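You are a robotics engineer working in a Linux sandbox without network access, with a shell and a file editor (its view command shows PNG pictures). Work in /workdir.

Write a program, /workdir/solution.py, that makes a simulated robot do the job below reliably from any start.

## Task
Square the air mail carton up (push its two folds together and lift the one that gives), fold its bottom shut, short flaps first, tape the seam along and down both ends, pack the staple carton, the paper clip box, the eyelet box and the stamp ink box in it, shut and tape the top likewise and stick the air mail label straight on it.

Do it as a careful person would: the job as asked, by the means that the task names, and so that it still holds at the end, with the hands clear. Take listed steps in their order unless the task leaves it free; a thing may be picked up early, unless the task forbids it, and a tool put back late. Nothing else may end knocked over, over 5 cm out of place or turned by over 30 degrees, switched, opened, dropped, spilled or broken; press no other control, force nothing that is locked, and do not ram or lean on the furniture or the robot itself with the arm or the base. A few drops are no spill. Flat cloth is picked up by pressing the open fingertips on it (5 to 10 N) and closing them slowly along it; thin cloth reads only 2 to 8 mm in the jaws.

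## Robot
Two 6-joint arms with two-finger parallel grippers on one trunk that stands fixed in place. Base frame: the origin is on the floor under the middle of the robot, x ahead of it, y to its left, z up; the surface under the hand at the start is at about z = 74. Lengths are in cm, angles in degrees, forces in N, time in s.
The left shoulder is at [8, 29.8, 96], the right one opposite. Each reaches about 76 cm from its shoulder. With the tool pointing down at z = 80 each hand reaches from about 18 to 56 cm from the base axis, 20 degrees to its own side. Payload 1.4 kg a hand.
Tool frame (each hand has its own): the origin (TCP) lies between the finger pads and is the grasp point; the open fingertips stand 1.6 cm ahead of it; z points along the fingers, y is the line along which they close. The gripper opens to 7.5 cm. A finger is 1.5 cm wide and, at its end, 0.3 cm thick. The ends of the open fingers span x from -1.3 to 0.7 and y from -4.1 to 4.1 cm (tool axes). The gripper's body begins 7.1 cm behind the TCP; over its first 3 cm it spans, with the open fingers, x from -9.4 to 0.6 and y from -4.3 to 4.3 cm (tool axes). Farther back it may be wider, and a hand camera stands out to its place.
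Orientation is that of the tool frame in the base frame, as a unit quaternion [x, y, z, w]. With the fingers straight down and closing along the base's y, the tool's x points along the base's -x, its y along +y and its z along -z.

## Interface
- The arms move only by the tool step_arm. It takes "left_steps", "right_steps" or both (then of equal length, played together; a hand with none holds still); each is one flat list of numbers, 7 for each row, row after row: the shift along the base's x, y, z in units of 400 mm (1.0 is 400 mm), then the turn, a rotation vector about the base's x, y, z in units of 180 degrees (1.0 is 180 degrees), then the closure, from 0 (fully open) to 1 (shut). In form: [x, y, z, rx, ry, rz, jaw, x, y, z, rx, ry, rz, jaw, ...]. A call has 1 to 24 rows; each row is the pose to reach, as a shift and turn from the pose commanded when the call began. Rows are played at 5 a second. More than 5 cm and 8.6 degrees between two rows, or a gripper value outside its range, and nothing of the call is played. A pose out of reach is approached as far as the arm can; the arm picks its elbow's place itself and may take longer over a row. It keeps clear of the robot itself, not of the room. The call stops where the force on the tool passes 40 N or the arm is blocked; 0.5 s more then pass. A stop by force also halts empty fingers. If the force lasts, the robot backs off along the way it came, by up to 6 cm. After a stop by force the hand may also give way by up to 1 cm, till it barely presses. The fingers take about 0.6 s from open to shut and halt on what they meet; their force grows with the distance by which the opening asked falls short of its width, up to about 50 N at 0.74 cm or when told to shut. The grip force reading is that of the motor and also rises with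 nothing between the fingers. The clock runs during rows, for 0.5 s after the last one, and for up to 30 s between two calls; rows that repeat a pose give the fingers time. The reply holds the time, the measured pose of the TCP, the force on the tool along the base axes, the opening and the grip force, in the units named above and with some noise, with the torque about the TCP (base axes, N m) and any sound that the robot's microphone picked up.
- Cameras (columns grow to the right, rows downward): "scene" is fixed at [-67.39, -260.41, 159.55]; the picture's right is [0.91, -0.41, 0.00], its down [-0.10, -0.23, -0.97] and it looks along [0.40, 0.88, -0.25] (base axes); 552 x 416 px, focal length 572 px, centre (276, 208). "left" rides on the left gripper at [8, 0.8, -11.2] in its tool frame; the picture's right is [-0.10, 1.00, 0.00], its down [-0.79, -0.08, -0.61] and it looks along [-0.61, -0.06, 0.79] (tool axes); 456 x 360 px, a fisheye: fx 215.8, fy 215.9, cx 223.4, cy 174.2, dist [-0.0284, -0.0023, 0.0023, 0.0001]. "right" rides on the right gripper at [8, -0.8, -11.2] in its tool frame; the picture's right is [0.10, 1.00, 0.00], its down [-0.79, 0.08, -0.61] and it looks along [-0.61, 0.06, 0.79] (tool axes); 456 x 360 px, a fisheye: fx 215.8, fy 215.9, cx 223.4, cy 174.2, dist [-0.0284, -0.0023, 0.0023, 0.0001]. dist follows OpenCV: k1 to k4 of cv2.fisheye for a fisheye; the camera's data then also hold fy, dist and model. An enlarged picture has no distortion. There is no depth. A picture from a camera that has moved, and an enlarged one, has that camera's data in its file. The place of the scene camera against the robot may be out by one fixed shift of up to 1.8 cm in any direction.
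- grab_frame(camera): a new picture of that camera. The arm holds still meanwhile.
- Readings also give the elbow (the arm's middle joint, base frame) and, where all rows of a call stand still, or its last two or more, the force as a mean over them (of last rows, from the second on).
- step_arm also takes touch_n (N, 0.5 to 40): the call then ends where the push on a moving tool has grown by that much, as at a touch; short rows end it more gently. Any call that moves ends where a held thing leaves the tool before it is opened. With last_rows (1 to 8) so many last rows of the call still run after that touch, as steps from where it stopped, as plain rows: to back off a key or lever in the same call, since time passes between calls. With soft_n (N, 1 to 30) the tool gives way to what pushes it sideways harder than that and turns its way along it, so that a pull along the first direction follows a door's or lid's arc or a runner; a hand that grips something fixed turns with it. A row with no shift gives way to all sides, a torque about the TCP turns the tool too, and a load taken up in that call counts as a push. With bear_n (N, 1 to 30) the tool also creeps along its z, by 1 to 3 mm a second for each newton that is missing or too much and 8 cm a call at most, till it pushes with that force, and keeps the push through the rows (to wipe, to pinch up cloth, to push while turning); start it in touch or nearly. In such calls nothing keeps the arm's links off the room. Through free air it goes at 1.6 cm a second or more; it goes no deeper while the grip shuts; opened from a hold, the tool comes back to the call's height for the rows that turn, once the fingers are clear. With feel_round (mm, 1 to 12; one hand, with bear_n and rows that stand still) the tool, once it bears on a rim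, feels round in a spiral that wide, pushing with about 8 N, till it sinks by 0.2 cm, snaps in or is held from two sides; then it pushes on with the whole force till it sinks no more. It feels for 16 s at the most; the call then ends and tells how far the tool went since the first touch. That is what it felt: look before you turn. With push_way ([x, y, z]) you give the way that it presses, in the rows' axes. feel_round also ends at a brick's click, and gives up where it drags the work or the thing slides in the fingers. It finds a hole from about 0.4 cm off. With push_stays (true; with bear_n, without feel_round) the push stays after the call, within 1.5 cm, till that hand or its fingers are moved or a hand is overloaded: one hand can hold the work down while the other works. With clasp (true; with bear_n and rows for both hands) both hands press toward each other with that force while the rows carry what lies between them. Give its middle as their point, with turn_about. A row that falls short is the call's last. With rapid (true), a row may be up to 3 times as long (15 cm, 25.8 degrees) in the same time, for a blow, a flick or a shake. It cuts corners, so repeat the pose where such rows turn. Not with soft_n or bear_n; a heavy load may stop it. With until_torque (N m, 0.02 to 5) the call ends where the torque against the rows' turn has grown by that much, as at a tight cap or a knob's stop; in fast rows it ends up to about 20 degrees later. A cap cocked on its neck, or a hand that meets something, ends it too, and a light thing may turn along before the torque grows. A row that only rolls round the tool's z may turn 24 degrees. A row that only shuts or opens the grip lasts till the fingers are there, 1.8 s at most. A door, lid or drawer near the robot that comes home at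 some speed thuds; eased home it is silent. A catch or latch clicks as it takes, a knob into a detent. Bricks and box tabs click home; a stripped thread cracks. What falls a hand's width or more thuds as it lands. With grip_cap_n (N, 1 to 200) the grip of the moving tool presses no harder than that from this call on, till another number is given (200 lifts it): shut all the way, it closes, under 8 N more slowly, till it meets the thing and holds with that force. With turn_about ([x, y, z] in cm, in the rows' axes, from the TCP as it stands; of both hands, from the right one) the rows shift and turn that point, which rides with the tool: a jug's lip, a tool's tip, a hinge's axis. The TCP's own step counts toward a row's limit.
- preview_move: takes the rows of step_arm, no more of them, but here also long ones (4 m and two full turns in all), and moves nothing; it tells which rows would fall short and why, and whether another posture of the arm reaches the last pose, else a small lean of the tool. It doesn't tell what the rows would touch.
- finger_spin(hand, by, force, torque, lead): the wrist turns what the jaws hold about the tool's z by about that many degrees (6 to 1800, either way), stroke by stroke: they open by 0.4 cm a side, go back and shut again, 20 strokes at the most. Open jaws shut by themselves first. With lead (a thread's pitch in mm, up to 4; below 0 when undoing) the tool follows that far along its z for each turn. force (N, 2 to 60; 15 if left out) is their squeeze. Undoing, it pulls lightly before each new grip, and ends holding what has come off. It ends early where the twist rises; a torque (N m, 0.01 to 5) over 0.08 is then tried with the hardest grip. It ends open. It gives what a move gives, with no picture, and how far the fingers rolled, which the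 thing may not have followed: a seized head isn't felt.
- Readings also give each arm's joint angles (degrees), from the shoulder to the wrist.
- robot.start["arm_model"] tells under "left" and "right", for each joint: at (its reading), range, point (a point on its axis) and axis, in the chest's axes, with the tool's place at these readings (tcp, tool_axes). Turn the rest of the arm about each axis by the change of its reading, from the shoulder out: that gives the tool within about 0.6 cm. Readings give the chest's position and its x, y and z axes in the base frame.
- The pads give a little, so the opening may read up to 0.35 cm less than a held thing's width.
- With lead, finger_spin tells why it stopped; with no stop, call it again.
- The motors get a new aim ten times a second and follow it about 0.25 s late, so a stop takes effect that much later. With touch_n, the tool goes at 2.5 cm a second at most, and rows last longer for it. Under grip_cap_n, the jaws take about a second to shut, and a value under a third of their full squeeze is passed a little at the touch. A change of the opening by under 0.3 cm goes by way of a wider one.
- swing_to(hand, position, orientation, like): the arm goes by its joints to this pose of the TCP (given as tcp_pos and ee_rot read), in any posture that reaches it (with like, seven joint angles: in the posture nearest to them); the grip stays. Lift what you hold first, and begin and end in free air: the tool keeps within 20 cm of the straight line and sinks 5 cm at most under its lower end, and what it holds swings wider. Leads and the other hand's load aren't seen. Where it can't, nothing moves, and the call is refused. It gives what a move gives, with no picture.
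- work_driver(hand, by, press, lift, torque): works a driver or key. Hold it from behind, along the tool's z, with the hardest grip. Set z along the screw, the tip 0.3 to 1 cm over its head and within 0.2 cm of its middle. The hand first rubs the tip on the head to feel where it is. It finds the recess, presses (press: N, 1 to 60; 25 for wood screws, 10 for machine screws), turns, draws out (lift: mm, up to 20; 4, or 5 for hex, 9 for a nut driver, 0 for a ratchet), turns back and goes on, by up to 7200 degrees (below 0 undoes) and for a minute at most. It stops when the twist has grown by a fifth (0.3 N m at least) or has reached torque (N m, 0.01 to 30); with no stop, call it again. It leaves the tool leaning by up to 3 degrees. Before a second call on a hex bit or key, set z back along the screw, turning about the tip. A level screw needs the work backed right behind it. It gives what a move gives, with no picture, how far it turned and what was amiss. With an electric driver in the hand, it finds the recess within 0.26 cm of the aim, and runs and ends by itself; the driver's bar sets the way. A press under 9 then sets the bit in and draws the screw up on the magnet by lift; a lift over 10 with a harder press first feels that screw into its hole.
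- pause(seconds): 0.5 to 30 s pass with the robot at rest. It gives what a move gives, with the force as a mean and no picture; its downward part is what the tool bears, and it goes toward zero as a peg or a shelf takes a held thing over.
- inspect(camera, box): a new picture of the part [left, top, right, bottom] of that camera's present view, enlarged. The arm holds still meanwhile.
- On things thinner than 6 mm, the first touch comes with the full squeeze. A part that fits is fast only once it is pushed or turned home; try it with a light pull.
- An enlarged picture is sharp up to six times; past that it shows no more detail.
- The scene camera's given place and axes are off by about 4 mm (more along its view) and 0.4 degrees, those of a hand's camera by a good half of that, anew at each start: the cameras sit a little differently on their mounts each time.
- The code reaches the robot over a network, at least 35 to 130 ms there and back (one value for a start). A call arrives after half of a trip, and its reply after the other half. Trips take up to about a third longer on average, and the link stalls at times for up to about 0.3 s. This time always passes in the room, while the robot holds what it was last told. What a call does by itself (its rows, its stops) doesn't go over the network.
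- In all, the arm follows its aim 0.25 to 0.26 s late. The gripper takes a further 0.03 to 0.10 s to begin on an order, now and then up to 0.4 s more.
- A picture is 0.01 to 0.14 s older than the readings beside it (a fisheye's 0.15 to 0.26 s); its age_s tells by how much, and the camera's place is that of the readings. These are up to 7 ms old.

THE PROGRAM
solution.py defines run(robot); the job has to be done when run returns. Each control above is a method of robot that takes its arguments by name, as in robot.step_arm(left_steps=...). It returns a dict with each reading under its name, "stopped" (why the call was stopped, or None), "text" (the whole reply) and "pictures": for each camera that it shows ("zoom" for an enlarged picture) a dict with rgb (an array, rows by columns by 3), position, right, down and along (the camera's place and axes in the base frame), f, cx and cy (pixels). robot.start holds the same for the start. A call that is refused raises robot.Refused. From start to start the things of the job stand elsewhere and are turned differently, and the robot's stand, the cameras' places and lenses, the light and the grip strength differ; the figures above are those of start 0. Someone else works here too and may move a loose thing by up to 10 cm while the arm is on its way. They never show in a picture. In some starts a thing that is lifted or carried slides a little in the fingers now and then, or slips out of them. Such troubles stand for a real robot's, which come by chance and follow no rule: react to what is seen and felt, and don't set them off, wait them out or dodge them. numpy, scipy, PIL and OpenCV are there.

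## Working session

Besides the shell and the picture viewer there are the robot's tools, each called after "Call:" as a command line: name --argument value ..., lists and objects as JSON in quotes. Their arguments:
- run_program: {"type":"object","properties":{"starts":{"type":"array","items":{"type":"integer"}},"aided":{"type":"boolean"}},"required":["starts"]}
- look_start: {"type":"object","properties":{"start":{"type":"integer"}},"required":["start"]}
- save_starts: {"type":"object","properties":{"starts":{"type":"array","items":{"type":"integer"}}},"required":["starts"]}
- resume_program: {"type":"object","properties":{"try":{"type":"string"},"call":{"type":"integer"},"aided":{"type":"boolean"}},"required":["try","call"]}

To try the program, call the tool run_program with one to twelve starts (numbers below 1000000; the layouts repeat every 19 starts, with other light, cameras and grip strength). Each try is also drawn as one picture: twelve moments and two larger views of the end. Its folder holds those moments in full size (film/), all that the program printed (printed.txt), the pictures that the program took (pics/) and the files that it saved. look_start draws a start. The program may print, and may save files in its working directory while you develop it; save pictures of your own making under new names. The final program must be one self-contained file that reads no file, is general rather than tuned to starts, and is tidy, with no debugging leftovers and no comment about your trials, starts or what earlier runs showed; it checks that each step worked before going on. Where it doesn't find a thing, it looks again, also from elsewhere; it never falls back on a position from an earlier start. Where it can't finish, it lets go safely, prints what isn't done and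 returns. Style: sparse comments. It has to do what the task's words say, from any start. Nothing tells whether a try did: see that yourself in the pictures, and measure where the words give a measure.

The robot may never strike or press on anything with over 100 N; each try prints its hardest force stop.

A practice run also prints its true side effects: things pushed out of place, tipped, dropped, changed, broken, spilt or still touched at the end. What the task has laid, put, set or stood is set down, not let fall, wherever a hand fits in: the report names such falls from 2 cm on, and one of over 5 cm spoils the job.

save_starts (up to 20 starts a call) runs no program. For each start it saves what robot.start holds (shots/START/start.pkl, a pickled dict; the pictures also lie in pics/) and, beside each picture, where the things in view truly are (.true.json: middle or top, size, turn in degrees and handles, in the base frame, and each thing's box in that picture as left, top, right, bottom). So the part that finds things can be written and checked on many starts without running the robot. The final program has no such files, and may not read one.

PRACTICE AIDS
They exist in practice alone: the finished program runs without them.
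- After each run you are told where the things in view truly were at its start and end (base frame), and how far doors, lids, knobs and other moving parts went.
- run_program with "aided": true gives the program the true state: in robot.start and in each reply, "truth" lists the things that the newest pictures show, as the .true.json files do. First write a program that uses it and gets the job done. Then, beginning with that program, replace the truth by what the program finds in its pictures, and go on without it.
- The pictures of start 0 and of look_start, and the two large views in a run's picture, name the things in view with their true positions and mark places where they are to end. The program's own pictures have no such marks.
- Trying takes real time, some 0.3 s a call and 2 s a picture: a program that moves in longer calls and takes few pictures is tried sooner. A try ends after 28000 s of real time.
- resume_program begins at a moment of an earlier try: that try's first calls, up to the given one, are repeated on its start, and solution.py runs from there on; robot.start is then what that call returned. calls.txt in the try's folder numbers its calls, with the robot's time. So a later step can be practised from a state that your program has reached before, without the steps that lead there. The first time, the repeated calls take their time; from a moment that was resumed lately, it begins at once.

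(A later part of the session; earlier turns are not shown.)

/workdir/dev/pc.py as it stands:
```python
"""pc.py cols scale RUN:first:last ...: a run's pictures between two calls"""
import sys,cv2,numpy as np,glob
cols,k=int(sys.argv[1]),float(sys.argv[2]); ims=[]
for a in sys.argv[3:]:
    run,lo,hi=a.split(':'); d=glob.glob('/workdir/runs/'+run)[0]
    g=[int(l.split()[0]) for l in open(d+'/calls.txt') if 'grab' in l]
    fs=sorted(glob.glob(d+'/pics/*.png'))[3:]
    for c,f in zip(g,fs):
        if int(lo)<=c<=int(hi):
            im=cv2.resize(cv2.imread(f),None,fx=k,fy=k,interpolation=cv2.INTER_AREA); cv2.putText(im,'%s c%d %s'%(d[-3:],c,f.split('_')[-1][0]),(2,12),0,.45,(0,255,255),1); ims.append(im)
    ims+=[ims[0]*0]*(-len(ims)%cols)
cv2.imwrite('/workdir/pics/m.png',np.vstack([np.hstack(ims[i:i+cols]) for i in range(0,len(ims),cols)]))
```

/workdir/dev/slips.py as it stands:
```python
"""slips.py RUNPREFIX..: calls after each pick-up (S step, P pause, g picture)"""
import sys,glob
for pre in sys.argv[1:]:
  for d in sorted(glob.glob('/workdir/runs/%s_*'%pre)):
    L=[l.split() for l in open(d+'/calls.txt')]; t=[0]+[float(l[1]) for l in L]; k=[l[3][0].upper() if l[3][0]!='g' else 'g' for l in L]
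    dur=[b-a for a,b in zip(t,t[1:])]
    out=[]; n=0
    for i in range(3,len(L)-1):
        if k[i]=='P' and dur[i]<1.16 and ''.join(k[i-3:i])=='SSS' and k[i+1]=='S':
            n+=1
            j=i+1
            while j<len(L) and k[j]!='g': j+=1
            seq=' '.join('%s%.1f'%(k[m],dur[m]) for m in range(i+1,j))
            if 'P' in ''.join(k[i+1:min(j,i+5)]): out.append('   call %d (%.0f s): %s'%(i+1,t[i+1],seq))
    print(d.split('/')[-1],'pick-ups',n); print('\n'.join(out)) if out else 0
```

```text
truly, at the start (base frame, cm): staple carton middle [55.9, 44.6, 75.5], turned -71.0 degrees; air mail carton inside top [51.3, 5.8, 81.3], turned -138.0 degrees; paper clip box middle [34.8, 41.2, 75.2], turned -31.0 degrees; eyelet box middle [31.6, 26.9, 75.4], turned 94.0 degrees; stamp ink box middle [63.4, 28.2, 75.7], turned -180.0 degrees; air mail label middle [58.5, -50.0, 81.5], turned -90.0 degrees; air mail carton right bottom flap middle [35.7, -3.0, 74.4], turned to -0.0 degrees (shut 90.0, open 0.0); air mail carton back bottom flap middle [38.1, -0.4, 75.1], turned to 0.0 degrees (shut 90.0, open 0.0); air mail carton right wall middle [41.2, -9.2, 74.4], turned to 2.0 degrees (shut 90.0, open 0.0); air mail carton back wall middle [43.8, -6.9, 75.1], turned to 178.0 degrees (shut 90.0, open 0.0); air mail carton right top flap middle [46.7, -15.3, 74.4], turned to -0.0 degrees (shut 90.0, open 0.0); air mail carton back top flap middle [49.6, -13.3, 75.1], turned to 0.0 degrees (shut 90.0, open 0.0); air mail carton front bottom flap middle [48.5, 8.9, 74.2], turned to 0.0 degrees (shut 90.0, open 0.0); air mail carton left bottom flap middle [51.4, 10.9, 74.8], turned to 0.0 degrees (shut 90.0, open 0.0); blue tape gun middle [44.9, -36.6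, 76.9], turned 10.0 degrees; air mail carton left wall middle [56.9, 4.8, 74.8], turned to 2.0 degrees (shut 90.0, open 0.0)
truly, at the end (base frame, cm): air mail carton middle [50.3, 0.6, 79.2], turned -102.0 degrees; air mail label middle [46.1, 0.9, 84.5], turned -13.0 degrees; blue tape gun middle [45.1, -36.8, 76.9], turned 10.0 degrees; air mail carton left top flap middle [44.8, 8.7, 83.7], turned to 92.7 degrees (shut 90.0, open 0.0); air mail carton left wall middle [45.4, 12.2, 79.2], turned to 87.3 degrees (shut 90.0, open 0.0); air mail carton right wall middle [40.9, -8.7, 79.2], turned to 87.3 degrees (shut 90.0, open 0.0); air mail carton right top flap middle [41.5, -5.1, 83.9], turned to 90.7 degrees (shut 90.0, open 0.0); air mail carton back top flap middle [39.6, 2.2, 84.3], turned to 90.0 degrees (shut 90.0, open 0.0); air mail carton back wall middle [36.1, 3.0, 79.2], turned to 92.7 degrees (shut 90.0, open 0.0); label feeder middle [61.1, -50.0, 77.7], turned -90.0 degrees; air mail carton front top flap middle [46.8, 1.3, 84.3], turned to 90.3 degrees (shut 90.0, open 0.0)
truly, parts that move: air mail carton right bottom flap turns from 90 (shut) to 0 (open) degrees: -0 at the start, -0 to 148.8 on the way, 89.7 at the end; air mail carton back bottom flap turns from 90 (shut) to 0 (open) degrees: 0 at the start, 0 to 90.4 on the way, 90 at the end; air mail carton right wall turns from 90 (shut) to 0 (open) degrees: 2 at the start, 2 to 135 on the way, 87.3 at the end; air mail carton back wall turns from 90 (shut) to 0 (open) degrees: 178 at the start, 45 to 178 on the way, 92.7 at the end; air mail carton right top flap turns from 90 (shut) to 0 (open) degrees: -0 at the start, -1.8 to 150.5 on the way, 90.7 at the end; air mail carton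 back top flap turns from 90 (shut) to 0 (open) degrees: 0 at the start, -10.9 to 90.4 on the way, 90 at the end; air mail carton front bottom flap turns from 90 (shut) to 0 (open) degrees: 0 at the start, 0 to 90.4 on the way, 90 at the end; air mail carton left bottom flap turns from 90 (shut) to 0 (open) degrees: 0 at the start, 0 to 154 on the way, 89.7 at the end
The carton is packed, taped and labelled.

start 251: the program ran to its end; ended at 917 s after 489 calls; force stops 0; side effects: none; picture: runs/073_start251/film.png
truly, at the start (base frame, cm): staple carton middle [28.8, 49.4, 75.5], turned -51.0 degrees; air mail carton inside top [35.5, 17.0, 81.3], turned -90.0 degrees; paper clip box middle [38.0, 52.9, 75.2], turned 113.0 degrees; eyelet box middle [51.8, 34.5, 75.4], turned 41.0 degrees; stamp ink box middle [52.1, 46.6, 75.7], turned -137.0 degrees; air mail label middle [53.5, -35.0, 81.5], turned -90.0 degrees; air mail carton back bottom flap middle [31.4, 3.0, 75.1], turned to 0.0 degrees (shut 90.0, open 0.0); air mail carton right bottom flap middle [31.8, -0.5, 74.4], turned to -0.0 degrees (shut 90.0, open 0.0); air mail carton back wall middle [40.0, 3.0, 75.1], turned to 178.0 degrees (shut 90.0, open 0.0); air mail carton right wall middle [40.0, -0.5, 74.4], turned to 2.0 degrees (shut 90.0, open 0.0); air mail carton front bottom flap middle [31.4, 17.0, 74.2], turned to 0.0 degrees (shut 90.0, open 0.0); air mail carton left bottom flap middle [31.8, 20.5, 74.8], turned to 0.0 degrees (shut 90.0, open 0.0); air mail carton back top flap middle [48.6, 3.0, 75.1], turned to 0.0 degrees (shut 90.0, open 0.0); air mail carton left wall middle [40.0, 20.5, 74.8], turned to 2.0 degrees (shut 90.0, open 0.0); air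 mail carton right top flap middle [48.2, -0.5, 74.4], turned to -0.0 degrees (shut 90.0, open 0.0); blue tape gun middle [39.9, -21.6, 76.9], turned 10.0 degrees
truly, at the end (base frame, cm): air mail carton middle [50.2, 1.3, 79.2], turned -113.0 degrees; air mail label middle [46.5, 2.9, 84.5], turned -24.0 degrees; blue tape gun middle [40.1, -21.4, 76.9], turned 10.0 degrees; air mail carton left top flap middle [46.5, 10.3, 83.9], turned to 90.6 degrees (shut 90.0, open 0.0); label feeder middle [56.1, -35.0, 77.7], turned -90.0 degrees; air mail carton left wall middle [47.7, 13.6, 79.2], turned to 87.3 degrees (shut 90.0, open 0.0); air mail carton back top flap middle [40.0, 5.0, 84.3], turned to 90.0 degrees (shut 90.0, open 0.0); air mail carton back wall middle [36.8, 6.4, 79.2], turned to 92.7 degrees (shut 90.0, open 0.0); air mail carton right wall middle [39.2, -6.0, 79.2], turned to 87.3 degrees (shut 90.0, open 0.0); air mail carton right top flap middle [40.5, -2.7, 83.9], turned to 90.8 degrees (shut 90.0, open 0.0); air mail carton front top flap middle [46.9, 2.7, 84.3], turned to 90.3 degrees (shut 90.0, open 0.0)
truly, parts that move: air mail carton back bottom flap turns from 90 (shut) to 0 (open) degrees: 0 at the start, 0 to 90.4 on the way, 90 at the end; air mail carton right bottom flap turns from 90 (shut) to 0 (open) degrees: -0 at the start, -0 to 153.5 on the way, 89.7 at the end; air mail carton back wall turns from 90 (shut) to 0 (open) degrees: 178 at the start, 45 to 178 on the way, 92.7 at the end; air mail carton right wall turns from 90 (shut) to 0 (open) degrees: 2 at the start, 2 to 135 on the way, 87.3 at the end; air mail carton front bottom flap turns from 90 (shut) to 0 (open) degrees: 0 at the start, 0 to 90.4 on the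 way, 90 at the end; air mail carton left bottom flap turns from 90 (shut) to 0 (open) degrees: 0 at the start, 0 to 151.9 on the way, 89.7 at the end; air mail carton back top flap turns from 90 (shut) to 0 (open) degrees: 0 at the start, -12.6 to 90.4 on the way, 90 at the end; air mail carton left wall turns from 90 (shut) to 0 (open) degrees: 2 at the start, 2 to 135 on the way, 87.3 at the end
The carton is packed, taped and labelled.

start 252: the program ran to its end; ended at 894 s after 479 calls; force stops 1, the hardest at 40 N; side effects: none; picture: runs/073_start252/film.png
truly, at the start (base frame, cm): air mail carton middle [35.2, 8.9, 74.2], turned -31.0 degrees; staple carton middle [46.1, 36.9, 75.5], turned 96.0 degrees; air mail carton inside top [32.9, 5.1, 81.3], turned -31.0 degrees; paper clip box middle [24.1, 38.2, 75.2], turned -6.0 degrees; eyelet box middle [47.2, 23.6, 75.4], turned 83.0 degrees; stamp ink box middle [37.8, 45.5, 75.7], turned -73.0 degrees; air mail label middle [57.9, -26.3, 81.5], turned -107.0 degrees; air mail carton left bottom flap middle [27.9, 3.7, 74.8], turned to 0.0 degrees (shut 90.0, open 0.0); air mail carton front bottom flap middle [30.7, 1.5, 74.2], turned to 0.0 degrees (shut 90.0, open 0.0); air mail carton left wall middle [32.2, 10.7, 74.8], turned to 2.0 degrees (shut 90.0, open 0.0); air mail carton back bottom flap middle [42.6, -5.8, 75.1], turned to 0.0 degrees (shut 90.0, open 0.0); blue tape gun middle [35.0, -21.8, 76.9], turned 26.0 degrees; air mail carton left top flap middle [36.5, 17.7, 74.8], turned to 0.0 degrees (shut 90.0, open 0.0); air mail carton back wall middle [47.1, 1.6, 75.1], turned to 178.0 degrees (shut 90.0, open 0.0); air mail carton front top flap middle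 [39.7, 16.2, 74.2], turned to 0.0 degrees (shut 90.0, open 0.0); air mail carton back top flap middle [51.6, 8.9, 75.1], turned to 0.0 degrees (shut 90.0, open 0.0)
truly, at the end (base frame, cm): air mail carton middle [49.8, -0.7, 79.2], turned -113.0 degrees; air mail label middle [45.3, 0.2, 84.5], turned -23.0 degrees; blue tape gun middle [35.2, -21.6, 76.9], turned 26.0 degrees; air mail carton right wall middle [38.9, -8.1, 79.2], turned to 87.3 degrees (shut 90.0, open 0.0); air mail carton left top flap middle [45.9, 8.2, 83.8], turned to 92.3 degrees (shut 90.0, open 0.0); air mail carton right top flap middle [40.1, -4.8, 83.8], turned to 91.5 degrees (shut 90.0, open 0.0); air mail carton left wall middle [47.2, 11.6, 79.2], turned to 87.3 degrees (shut 90.0, open 0.0); air mail carton back top flap middle [39.6, 2.8, 84.3], turned to 89.9 degrees (shut 90.0, open 0.0); air mail carton back wall middle [36.3, 4.2, 79.2], turned to 92.7 degrees (shut 90.0, open 0.0); label feeder middle [60.4, -27.0, 77.7], turned -107.0 degrees; air mail carton front top flap middle [46.5, 0.6, 84.3], turned to 90.3 degrees (shut 90.0, open 0.0); air mail carton back bottom flap middle [39.6, 2.8, 74.2], turned to 90.0 degrees (shut 90.0, open 0.0)
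truly, parts that move: air mail carton left bottom flap turns from 90 (shut) to 0 (open) degrees: 0 at the start, 0 to 153 on the way, 89.7 at the end; air mail carton front bottom flap turns from 90 (shut) to 0 (open) degrees: 0 at the start, 0 to 90.4 on the way, 90 at the end; air mail carton left wall turns from 90 (shut) to 0 (open) degrees: 2 at the start, 2 to 135 on the way, 87.3 at the end; air mail carton back bottom flap turns from 90 (shut) to 0 (open) degrees: 0 at the start, 0 to 90.4 on the way, 90 at the end; air mail carton left top flap turns from 90 (shut) to 0 (open) degrees: 0 at the start, 0 to 153.3 on the way, 92.3 at the end; air mail carton back wall turns from 90 (shut) to 0 (open) degrees: 178 at the start, 45 to 178 on the way, 92.7 at the end; air mail carton front top flap turns from 90 (shut) to 0 (open) degrees: 0 at the start, -8.9 to 90.4 on the way, 90.3 at the end; air mail carton back top flap turns from 90 (shut) to 0 (open) degrees: 0 at the start, -10.9 to 90.4 on the way, 89.9 at the end
The carton is packed, taped and labelled.

start 253: the program ran to its end; ended at 878 s after 454 calls; force stops 0; side effects: none; picture: runs/073_start253/film.png
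truly, at the start (base frame, cm): air mail carton middle [32.2, 3.7, 74.2], turned -94.0 degrees; staple carton middle [33.9, 25.0, 75.5], turned 38.0 degrees; air mail carton inside top [27.7, 4.1, 81.3], turned -94.0 degrees; paper clip box middle [60.2, 35.9, 75.2], turned -121.0 degrees; eyelet box middle [28.7, 34.5, 75.4], turned 102.0 degrees; stamp ink box middle [46.0, 52.0, 75.7], turned -17.0 degrees; air mail label middle [57.0, -41.1, 81.5], turned -102.0 degrees; air mail carton back wall middle [31.1, -10.2, 75.1], turned to 178.0 degrees (shut 90.0, open 0.0); air mail carton back bottom flap middle [22.5, -9.6, 75.1], turned to 0.0 degrees (shut 90.0, open 0.0); air mail carton front bottom flap middle [23.6, 4.4, 74.2], turned to 0.0 degrees (shut 90.0, open 0.0); air mail carton left bottom flap middle [24.2, 7.8, 74.8], turned to 0.0 degrees (shut 90.0, open 0.0); air mail carton left wall middle [32.4, 7.2, 74.8], turned to 2.0 degrees (shut 90.0, open 0.0); air mail carton back top flap middle [39.8, -10.9, 75.1], turned to 0.0 degrees (shut 90.0, open 0.0); air mail carton front top flap middle [40.8, 3.1, 74.2], turned to 0.0 degrees (shut 90.0, open 0.0); air mail carton left top flap middle [40.7, 6.6, 74.8], turned to 0.0 degrees (shut 90.0, open 0.0); blue tape gun middle [34.1, -30.4, 76.9], turned 15.0 degrees
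truly, at the end (base frame, cm): air mail carton middle [43.2, 1.8, 79.2], turned -92.0 degrees; air mail label middle [38.7, 1.5, 84.5], turned -3.0 degrees; blue tape gun middle [33.9, -30.2, 76.9], turned 15.0 degrees; air mail carton left wall middle [36.4, 12.5, 79.2], turned to 88.3 degrees (shut 90.0, open 0.0); air mail carton left top flap middle [36.4, 9.0, 83.8], turned to 92.1 degrees (shut 90.0, open 0.0); air mail carton right wall middle [35.7, -8.8, 79.2], turned to 88.3 degrees (shut 90.0, open 0.0); air mail carton right top flap middle [35.7, -5.3, 83.8], turned to 92.6 degrees (shut 90.0, open 0.0); air mail carton back top flap middle [32.4, 1.8, 84.3], turned to 90.1 degrees (shut 90.0, open 0.0); label feeder middle [59.5, -41.7, 77.7], turned -102.0 degrees; air mail carton front top flap middle [39.7, 1.9, 84.3], turned to 90.4 degrees (shut 90.0, open 0.0); air mail carton back wall middle [28.9, 1.9, 79.2], turned to 91.7 degrees (shut 90.0, open 0.0)
truly, parts that move: air mail carton back wall turns from 90 (shut) to 0 (open) degrees: 178 at the start, 45 to 178 on the way, 91.7 at the end; air mail carton back bottom flap turns from 90 (shut) to 0 (open) degrees: 0 at the start, 0 to 90.5 on the way, 90 at the end; air mail carton front bottom flap turns from 90 (shut) to 0 (open) degrees: 0 at the start, 0 to 90.4 on the way, 90 at the end; air mail carton left bottom flap turns from 90 (shut) to 0 (open) degrees: 0 at the start, 0 to 152.3 on the way, 89.7 at the end; air mail carton left wall turns from 90 (shut) to 0 (open) degrees: 2 at the start, 2 to 135 on the way, 88.3 at the end; air mail carton back top flap turns from 90 (shut) to 0 (open) degrees: 0 at the start, -10.1 to 90.5 on the way, 90.1 at the end; air mail carton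 front top flap turns from 90 (shut) to 0 (open) degrees: 0 at the start, -7 to 90.5 on the way, 90.4 at the end; air mail carton left top flap turns from 90 (shut) to 0 (open) degrees: 0 at the start, 0 to 152.7 on the way, 92.1 at the end
The carton is packed, taped and labelled.

start 254: the program ran to its end; ended at 1005 s after 544 calls; force stops 0; side effects: none; picture: runs/073_start254/film.png
truly, at the start (base frame, cm): air mail carton middle [30.6, 7.4, 74.2], turned -72.0 degrees; staple carton middle [29.7, 23.6, 75.5], turned -3.0 degrees; air mail carton inside top [26.4, 6.0, 81.3], turned -72.0 degrees; paper clip box middle [55.7, 38.8, 75.2], turned 129.0 degrees; eyelet box middle [45.7, 25.7, 75.4], turned 149.0 degrees; stamp ink box middle [43.5, 36.2, 75.7], turned -28.0 degrees; air mail label middle [58.0, -39.7, 81.5], turned -103.0 degrees; air mail carton back bottom flap middle [26.8, -8.5, 75.1], turned to 0.0 degrees (shut 90.0, open 0.0); air mail carton back wall middle [35.0, -5.8, 75.1], turned to 178.0 degrees (shut 90.0, open 0.0); air mail carton right bottom flap middle [28.3, -11.8, 74.4], turned to -0.0 degrees (shut 90.0, open 0.0); air mail carton front bottom flap middle [22.4, 4.7, 74.2], turned to 0.0 degrees (shut 90.0, open 0.0); air mail carton left bottom flap middle [21.7, 8.2, 74.8], turned to 0.0 degrees (shut 90.0, open 0.0); air mail carton left wall middle [29.5, 10.8, 74.8], turned to 2.0 degrees (shut 90.0, open 0.0); air mail carton left top flap middle [37.4, 13.4, 74.8], turned to 0.0 degrees (shut 90.0, open 0.0); air mail carton back top flap middle [43.2, -3.1, 75.1], turned to 0.0 degrees (shut 90.0, open 0.0); air mail carton right top flap middle [43.9, -6.6, 74.4], turned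 to -0.0 degrees (shut 90.0, open 0.0)
truly, at the end (base frame, cm): air mail carton middle [49.8, -0.4, 79.2], turned -113.0 degrees; air mail label middle [45.8, 0.8, 84.5], turned -24.0 degrees; blue tape gun middle [34.1, -27.3, 76.9], turned 12.0 degrees; air mail carton right wall middle [38.9, -7.8, 79.2], turned to 87.3 degrees (shut 90.0, open 0.0); air mail carton left top flap middle [46.0, 8.6, 83.9], turned to 90.6 degrees (shut 90.0, open 0.0); air mail carton right top flap middle [40.2, -4.4, 83.8], turned to 91.1 degrees (shut 90.0, open 0.0); air mail carton left wall middle [47.2, 11.9, 79.2], turned to 87.3 degrees (shut 90.0, open 0.0); air mail carton back top flap middle [39.6, 3.2, 84.3], turned to 89.9 degrees (shut 90.0, open 0.0); air mail carton back wall middle [36.3, 4.6, 79.2], turned to 92.7 degrees (shut 90.0, open 0.0); label feeder middle [60.5, -40.2, 77.7], turned -103.0 degrees; air mail carton front top flap middle [46.5, 1.0, 84.3], turned to 90.3 degrees (shut 90.0, open 0.0)
truly, parts that move: air mail carton back bottom flap turns from 90 (shut) to 0 (open) degrees: 0 at the start, 0 to 90.4 on the way, 90 at the end; air mail carton back wall turns from 90 (shut) to 0 (open) degrees: 178 at the start, 45 to 178 on the way, 92.7 at the end; air mail carton right bottom flap turns from 90 (shut) to 0 (open) degrees: -0 at the start, -0 to 152 on the way, 89.7 at the end; air mail carton front bottom flap turns from 90 (shut) to 0 (open) degrees: 0 at the start, 0 to 90.4 on the way, 90 at the end; air mail carton left bottom flap turns from 90 (shut) to 0 (open) degrees: 0 at the start, 0 to 152.6 on the way, 89.7 at the end; air mail carton left wall turns from 90 (shut) to 0 (open) degrees: 2 at the start, 2 to 135 on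 the way, 87.3 at the end; air mail carton left top flap turns from 90 (shut) to 0 (open) degrees: 0 at the start, 0 to 150.6 on the way, 90.6 at the end; air mail carton back top flap turns from 90 (shut) to 0 (open) degrees: 0 at the start, -11.5 to 90.4 on the way, 89.9 at the end
The carton is packed, taped and labelled.

start 255: the program ran to its end; ended at 565 s after 333 calls; force stops 2, the hardest at 40 N; side effects: none; picture: runs/073_start255/film.png
truly, at the start (base frame, cm): staple carton middle [42.9, 44.7, 75.5], turned -176.0 degrees; air mail carton inside top [39.4, 16.3, 81.3], turned -72.0 degrees; paper clip box middle [58.4, 34.5, 75.2], turned 3.0 degrees; eyelet box middle [62.9, 20.1, 75.4], turned 20.0 degrees; stamp ink box middle [28.3, 36.3, 75.7], turned 120.0 degrees; air mail label middle [65.6, -40.5, 81.5], turned -56.0 degrees; air mail carton left bottom flap middle [34.7, 18.4, 74.8], turned to 0.0 degrees (shut 90.0, open 0.0); air mail carton front bottom flap middle [35.4, 14.9, 74.2], turned to 0.0 degrees (shut 90.0, open 0.0); air mail carton left wall middle [42.5, 21.0, 74.8], turned to 2.0 degrees (shut 90.0, open 0.0); air mail carton back bottom flap middle [39.9, 1.7, 75.1], turned to 0.0 degrees (shut 90.0, open 0.0); air mail carton right bottom flap middle [41.4, -1.5, 74.4], turned to -0.0 degrees (shut 90.0, open 0.0); air mail carton left top flap middle [50.3, 23.6, 74.8], turned to 0.0 degrees (shut 90.0, open 0.0); air mail carton back wall middle [48.1, 4.4, 75.1], turned to 178.0 degrees (shut 90.0, open 0.0); air mail carton right wall middle [49.2, 1.0, 74.4], turned to 2.0 degrees (shut 90.0, open 0.0); blue tape gun middle [42.1, -29.4, 76.9], turned -1.0 degrees; air mail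 carton back top flap middle [56.3, 7.1, 75.1], turned to 0.0 degrees (shut 90.0, open 0.0)
truly, at the end (base frame, cm): air mail carton middle [39.0, -4.5, 86.1], turned -31.0 degrees; staple carton middle [42.9, 44.7, 75.5], turned -176.0 degrees; air mail carton inside top [42.7, 1.6, 90.6], turned -31.0 degrees; paper clip box middle [58.4, 34.5, 75.2], turned 3.0 degrees; eyelet box middle [44.8, 32.3, 75.4], turned 4.0 degrees; stamp ink box middle [28.3, 36.3, 75.7], turned 120.0 degrees; air mail label middle [59.6, -42.5, 76.9], turned -57.0 degrees; blue tape gun middle [41.8, -29.3, 76.9], turned -1.0 degrees; air mail carton left wall middle [33.8, 7.0, 86.1], turned to 87.3 degrees (shut 90.0, open 0.0); air mail carton left bottom flap middle [36.7, 5.0, 90.7], turned to 91.8 degrees (shut 90.0, open 0.0); air mail carton back bottom flap middle [45.1, 4.4, 91.2], turned to 90.3 degrees (shut 90.0, open 0.0); air mail carton back wall middle [46.9, 7.5, 86.1], turned to 92.7 degrees (shut 90.0, open 0.0); air mail carton left top flap middle [33.8, 7.0, 77.9], turned to 0.0 degrees (shut 90.0, open 0.0); air mail carton front bottom flap middle [40.8, -1.4, 91.2], turned to 90.3 degrees (shut 90.0, open 0.0); air mail carton right bottom flap middle [49.1, -2.0, 90.8], turned to 90.9 degrees (shut 90.0, open 0.0); air mail carton front top flap middle [39.0, -4.5, 77.5], turned to -0.3 degrees (shut 90.0, open 0.0)
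truly, parts that move: air mail carton left bottom flap turns from 90 (shut) to 0 (open) degrees: 0 at the start, 0 to 152.3 on the way, 91.8 at the end; air mail carton front bottom flap turns from 90 (shut) to 0 (open) degrees: 0 at the start, 0 to 90.4 on the way, 90.3 at the end; air mail carton left wall turns from 90 (shut) to 0 (open) degrees: 2 at the start, 2 to 135 on the way, 87.3 at the end; air mail carton back bottom flap turns from 90 (shut) to 0 (open) degrees: 0 at the start, 0 to 90.4 on the way, 90.3 at the end; air mail carton right bottom flap turns from 90 (shut) to 0 (open) degrees: -0 at the start, -0 to 150.7 on the way, 90.9 at the end; air mail carton left top flap turns from 90 (shut) to 0 (open) degrees: 0 at the start, 0 to 0 on the way, 0 at the end; air mail carton back wall turns from 90 (shut) to 0 (open) degrees: 178 at the start, 45 to 178 on the way, 92.7 at the end; air mail carton right wall turns from 90 (shut) to 0 (open) degrees: 2 at the start, 2 to 135 on the way, 87.3 at the end
Stopped: the tape gun could not be moved. Not done: tape the bottom, stand the carton on its bottom, pack the boxes, fold the top shut, tape the top, stick the label on, put the tape gun back.

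start 256: the program ran to its end; ended at 940 s after 494 calls; force stops 0; side effects: none; picture: runs/073_start256/film.png
truly, at the start (base frame, cm): air mail carton middle [47.9, 2.1, 74.2], turned -77.0 degrees; staple carton middle [45.9, 19.0, 75.5], turned 29.0 degrees; air mail carton inside top [43.5, 1.1, 81.3], turned -77.0 degrees; paper clip box middle [61.3, 25.3, 75.2], turned -172.0 degrees; eyelet box middle [73.9, 23.0, 75.4], turned 3.0 degrees; stamp ink box middle [49.0, 47.8, 75.7], turned 71.0 degrees; air mail label middle [76.5, -45.4, 81.5], turned -125.0 degrees; air mail carton front bottom flap middle [39.5, 0.1, 74.2], turned to 0.0 degrees (shut 90.0, open 0.0); air mail carton left bottom flap middle [39.0, 3.6, 74.8], turned to 0.0 degrees (shut 90.0, open 0.0); air mail carton back bottom flap middle [42.8, -13.5, 75.1], turned to 0.0 degrees (shut 90.0, open 0.0); air mail carton right bottom flap middle [43.9, -16.8, 74.4], turned to -0.0 degrees (shut 90.0, open 0.0); air mail carton left wall middle [47.1, 5.5, 74.8], turned to 2.0 degrees (shut 90.0, open 0.0); air mail carton back wall middle [51.1, -11.5, 75.1], turned to 178.0 degrees (shut 90.0, open 0.0); air mail carton right wall middle [52.0, -14.9, 74.4], turned to 2.0 degrees (shut 90.0, open 0.0); air mail carton left top flap middle [55.1, 7.5, 74.8], turned to 0.0 degrees (shut 90.0, open 0.0); air mail carton back top flap middle [59.5, -9.5, 75.1], turned to 0.0 degrees (shut 90.0, open 0.0)
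truly, at the end (base frame, cm): air mail carton middle [51.1, 0.6, 79.2], turned -103.0 degrees; air mail label middle [46.5, 0.5, 84.5], turned -13.0 degrees; blue tape gun middle [52.3, -40.5, 76.9], turned 0.0 degrees; air mail carton left top flap middle [45.7, 8.8, 83.8], turned to 91.7 degrees (shut 90.0, open 0.0); air mail carton left wall middle [46.3, 12.3, 79.2], turned to 87.3 degrees (shut 90.0, open 0.0); air mail carton right wall middle [41.7, -8.6, 79.2], turned to 87.3 degrees (shut 90.0, open 0.0); air mail carton right top flap middle [42.3, -5.1, 83.9], turned to 90.0 degrees (shut 90.0, open 0.0); air mail carton back top flap middle [40.4, 2.3, 84.3], turned to 90.0 degrees (shut 90.0, open 0.0); air mail carton back wall middle [36.9, 3.1, 79.2], turned to 92.7 degrees (shut 90.0, open 0.0); air mail carton front top flap middle [47.6, 1.4, 84.3], turned to 90.3 degrees (shut 90.0, open 0.0)
truly, parts that move: air mail carton front bottom flap turns from 90 (shut) to 0 (open) degrees: 0 at the start, 0 to 90.4 on the way, 90 at the end; air mail carton left bottom flap turns from 90 (shut) to 0 (open) degrees: 0 at the start, 0 to 152 on the way, 89.7 at the end; air mail carton back bottom flap turns from 90 (shut) to 0 (open) degrees: 0 at the start, 0 to 90.4 on the way, 90 at the end; air mail carton right bottom flap turns from 90 (shut) to 0 (open) degrees: -0 at the start, -0 to 152 on the way, 89.7 at the end; air mail carton left wall turns from 90 (shut) to 0 (open) degrees: 2 at the start, 2 to 135 on the way, 87.3 at the end; air mail carton back wall turns from 90 (shut) to 0 (open) degrees: 178 at the start, 45 to 178 on the way, 92.7 at the end; air mail carton right wall turns from 90 (shut) to 0 (open) degrees: 2 at the start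, 2 to 135 on the way, 87.3 at the end; air mail carton left top flap turns from 90 (shut) to 0 (open) degrees: 0 at the start, -1.4 to 152.4 on the way, 91.7 at the end
The carton is packed, taped and labelled.

start 257: the program ran to its end; ended at 905 s after 467 calls; force stops 0; side effects: none; picture: runs/073_start257/film.png
truly, at the start (base frame, cm): staple carton middle [39.1, 47.4, 75.5], turned 79.0 degrees; air mail carton inside top [44.2, 8.7, 81.3], turned -88.0 degrees; paper clip box middle [68.4, 43.1, 75.2], turned 77.0 degrees; eyelet box middle [53.2, 24.2, 75.4], turned 16.0 degrees; stamp ink box middle [54.7, 52.5, 75.7], turned -79.0 degrees; air mail label middle [63.5, -40.0, 81.5], turned -90.0 degrees; air mail carton back bottom flap middle [40.6, -5.4, 75.1], turned to 0.0 degrees (shut 90.0, open 0.0); air mail carton right bottom flap middle [41.1, -8.9, 74.4], turned to -0.0 degrees (shut 90.0, open 0.0); air mail carton front bottom flap middle [40.1, 8.6, 74.2], turned to 0.0 degrees (shut 90.0, open 0.0); air mail carton left bottom flap middle [40.3, 12.1, 74.8], turned to 0.0 degrees (shut 90.0, open 0.0); air mail carton back wall middle [49.2, -5.1, 75.1], turned to 178.0 degrees (shut 90.0, open 0.0); air mail carton right wall middle [49.3, -8.6, 74.4], turned to 2.0 degrees (shut 90.0, open 0.0); air mail carton left wall middle [48.6, 12.4, 74.8], turned to 2.0 degrees (shut 90.0, open 0.0); air mail carton back top flap middle [57.8, -4.8, 75.1], turned to 0.0 degrees (shut 90.0, open 0.0); blue tape gun middle [49.9, -26.6, 76.9], turned 10.0 degrees; air mail carton left top flap middle [56.8, 12.7, 74.8], turned to 0.0 degrees (shut 90.0, open 0.0)
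truly, at the end (base frame, cm): air mail carton middle [51.2, 0.5, 79.2], turned -103.0 degrees; air mail label middle [47.0, 1.0, 84.5], turned -13.0 degrees; blue tape gun middle [49.8, -26.5, 76.9], turned 10.0 degrees; air mail carton left top flap middle [45.8, 8.7, 83.9], turned to 90.6 degrees (shut 90.0, open 0.0); air mail carton left wall middle [46.4, 12.2, 79.2], turned to 87.4 degrees (shut 90.0, open 0.0); air mail carton right wall middle [41.7, -8.6, 79.2], turned to 87.4 degrees (shut 90.0, open 0.0); air mail carton right top flap middle [42.4, -5.1, 83.9], turned to 90.0 degrees (shut 90.0, open 0.0); air mail carton back top flap middle [40.5, 2.3, 84.3], turned to 90.0 degrees (shut 90.0, open 0.0); air mail carton back wall middle [37.0, 3.1, 79.2], turned to 92.6 degrees (shut 90.0, open 0.0); air mail carton front top flap middle [47.7, 1.3, 84.3], turned to 90.3 degrees (shut 90.0, open 0.0); label feeder middle [66.1, -40.0, 77.7], turned -90.0 degrees
truly, parts that move: air mail carton back bottom flap turns from 90 (shut) to 0 (open) degrees: 0 at the start, 0 to 90.4 on the way, 90 at the end; air mail carton right bottom flap turns from 90 (shut) to 0 (open) degrees: -0 at the start, -0 to 152.9 on the way, 89.7 at the end; air mail carton front bottom flap turns from 90 (shut) to 0 (open) degrees: 0 at the start, 0 to 90.4 on the way, 90 at the end; air mail carton left bottom flap turns from 90 (shut) to 0 (open) degrees: 0 at the start, 0 to 150.1 on the way, 89.7 at the end; air mail carton back wall turns from 90 (shut) to 0 (open) degrees: 178 at the start, 45 to 178 on the way, 92.6 at the end; air mail carton right wall turns from 90 (shut) to 0 (open) degrees: 2 at the start, 2 to 135 on the way, 87.4 at the end; air mail carton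 left wall turns from 90 (shut) to 0 (open) degrees: 2 at the start, 2 to 135 on the way, 87.4 at the end; air mail carton back top flap turns from 90 (shut) to 0 (open) degrees: 0 at the start, -11.6 to 90.4 on the way, 90 at the end
The carton is packed, taped and labelled.

start 258: the program ran to its end; ended at 1046 s after 593 calls; force stops 0; side effects: none; picture: runs/073_start258/film.png
truly, at the start (base frame, cm): air mail carton middle [30.0, 2.0, 74.2], turned -90.0 degrees; staple carton middle [47.4, 2.3, 75.5], turned -126.0 degrees; air mail carton inside top [25.5, 2.0, 81.3], turned -90.0 degrees; paper clip box middle [47.0, 25.0, 75.2], turned -135.0 degrees; eyelet box middle [40.4, 40.7, 75.4], turned -15.0 degrees; stamp ink box middle [51.2, 14.0, 75.7], turned 94.0 degrees; air mail label middle [43.5, -50.0, 81.5], turned -90.0 degrees; air mail carton left top flap middle [38.2, 5.5, 74.8], turned to 0.0 degrees (shut 90.0, open 0.0); air mail carton left wall middle [30.0, 5.5, 74.8], turned to 2.0 degrees (shut 90.0, open 0.0); air mail carton front top flap middle [38.6, 2.0, 74.2], turned to 0.0 degrees (shut 90.0, open 0.0); air mail carton back bottom flap middle [21.4, -12.0, 75.1], turned to 0.0 degrees (shut 90.0, open 0.0); air mail carton back wall middle [30.0, -12.0, 75.1], turned to 178.0 degrees (shut 90.0, open 0.0); air mail carton left bottom flap middle [21.8, 5.5, 74.8], turned to 0.0 degrees (shut 90.0, open 0.0); air mail carton front bottom flap middle [21.4, 2.0, 74.2], turned to 0.0 degrees (shut 90.0, open 0.0); air mail carton back top flap middle [38.6, -12.0, 75.1], turned to 0.0 degrees (shut 90.0, open 0.0); blue tape gun middle [29.9, -36.6, 76.9], turned 10.0 degrees
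truly, at the end (base frame, cm): air mail label middle [46.1, 0.8, 84.5], turned -14.0 degrees; blue tape gun middle [29.7, -36.5, 76.9], turned 10.0 degrees; label feeder middle [46.1, -50.0, 77.7], turned -90.0 degrees; air mail carton left top flap middle [44.8, 8.9, 83.9], turned to 90.1 degrees (shut 90.0, open 0.0); air mail carton left wall middle [45.4, 12.4, 79.2], turned to 87.3 degrees (shut 90.0, open 0.0); air mail carton right wall middle [40.9, -8.5, 79.2], turned to 87.3 degrees (shut 90.0, open 0.0); air mail carton right top flap middle [41.5, -4.9, 83.9], turned to 89.9 degrees (shut 90.0, open 0.0); air mail carton back top flap middle [39.6, 2.4, 84.3], turned to 90.0 degrees (shut 90.0, open 0.0); air mail carton back wall middle [36.1, 3.2, 79.2], turned to 92.7 degrees (shut 90.0, open 0.0); air mail carton front top flap middle [46.8, 1.5, 84.3], turned to 90.3 degrees (shut 90.0, open 0.0)
truly, parts that move: air mail carton left top flap turns from 90 (shut) to 0 (open) degrees: 0 at the start, -1.1 to 149.6 on the way, 90.1 at the end; air mail carton left wall turns from 90 (shut) to 0 (open) degrees: 2 at the start, 2 to 135 on the way, 87.3 at the end; air mail carton front top flap turns from 90 (shut) to 0 (open) degrees: 0 at the start, -6.1 to 90.3 on the way, 90.3 at the end; air mail carton back bottom flap turns from 90 (shut) to 0 (open) degrees: 0 at the start, 0 to 90.4 on the way, 90 at the end; air mail carton back wall turns from 90 (shut) to 0 (open) degrees: 178 at the start, 45 to 178 on the way, 92.7 at the end; air mail carton left bottom flap turns from 90 (shut) to 0 (open) degrees: 0 at the start, 0 to 153.1 on the way, 89.7 at the end; air mail carton front bottom flap turns from 90 (shut) to 0 (open) degrees: 0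 at the start, 0 to 90.4 on the way, 90 at the end; air mail carton back top flap turns from 90 (shut) to 0 (open) degrees: 0 at the start, -8 to 90.4 on the way, 90 at the end
The carton is packed, taped and labelled.
```

```bash
cd /workdir; python3 dev/slips.py 073 | grep -v "S2.0 S[45]\|S1.9 S[45]\|S2.1 S[45]"; cat runs/073_start255/printed.txt; awk '$1>=150' runs/073_start255/calls.txt | awk '{printf "%s:%.0f%s ", $1,$2,substr($4,1,1)}'; echo; python3 dev/pc.py 6 0.62 073_start255:150:333
```

```text
073_start247 pick-ups 5
073_start248 pick-ups 9
073_start249 pick-ups 10
073_start250 pick-ups 11
073_start251 pick-ups 11
   call 276 (520 s): S1.4 S3.9 S2.9 P1.3 S4.8 S4.6
073_start252 pick-ups 10
073_start253 pick-ups 7
073_start254 pick-ups 13
   call 48 (75 s): S1.4 S2.5 P1.3 S4.5 S0.8 S1.3 S2.9 P1.3 S1.0 P1.3 S1.1
   call 249 (469 s): S1.4 S2.2 P1.3 S4.9
   call 322 (582 s): S1.4 S2.9 P1.3 S4.8
073_start255 pick-ups 4
073_start256 pick-ups 9
073_start257 pick-ups 8
   call 159 (285 s): S2.2 S5.7 S5.2 P1.6
073_start258 pick-ups 15
   call 242 (449 s): S1.4 S3.2 P1.2 S4.9
   call 267 (481 s): S1.3 S2.7 P1.3 S4.8
   call 312 (542 s): S1.4 S2.5 P1.2 S4.7
Stopped: the tape gun could not be moved. Not done: tape the bottom, stand the carton on its bottom, pack the boxes, fold the top shut, tape the top, stick the label on, put the tape gun back.
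150:279s 151:280s 152:280g 153:282s 154:287s 155:291s 156:295s 157:298s 158:299s 159:302s 160:307s 161:312s 162:316s 163:319s 164:324s 165:326s 166:328s 167:334s 168:338s 169:340p 170:343s 171:344s 172:345s 173:350s 174:355s 175:356p 176:357s 177:359p 178:360s 179:360g 180:360g 181:362s 182:362g 183:362g 184:368s 185:368g 186:373s 187:374g 188:374g 189:378s 190:380s 191:381s 192:382s 193:384p 194:385p 195:386s 196:387s 197:388s 198:389s 199:390s 200:392p 201:393s 202:394p 203:394g 204:399s 205:401p 206:402s 207:403p 208:404s 209:404g 210:404g 211:409s 212:410s 213:412s 214:414s 215:414s 216:416s 217:417s 218:418s 219:418g 220:424s 221:424g 222:424g 223:429s 224:430s 225:432s 226:433s 227:434p 228:435s 229:436s 230:438s 231:439s 232:440p 233:441s 234:442p 235:442g 236:444s 237:445p 238:446s 239:447p 240:448s 241:450s 242:451s 243:452s 244:454s 245:455s 246:456s 247:457p 248:458s 249:460p 250:460g 251:461s 252:463p 253:463s 254:465p 255:466s 256:468s 257:469s 258:470s 259:471s 260:472s 261:474s 262:475p 263:476s 264:477p 265:477g 266:479s 267:480p 268:481s 269:482p 270:483s 271:485s 272:486s 273:487s 274:488s 275:490s 276:491s 277:492p 278:493s 279:495p 280:495g 281:496s 282:497p 283:498s 284:500p 285:501s 286:502s 287:504s 288:505s 289:506s 290:507s 291:508s 292:510p 293:511s 294:512p 295:512g 296:517s 297:518p 298:520s 299:521p 300:522s 301:522g 302:522g 303:525s 304:526g 305:527p 306:527g 307:528s 308:530s 309:531s 310:532p 311:534s 312:538s 313:540s 314:541s 315:542s 316:543s 317:544s 318:544g 319:546s 320:546g 321:547s 322:549s 323:550s 324:551p 325:553s 326:556s 327:557s 328:559s 329:560s 330:562s 331:563s 332:563g 333:565s 
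```

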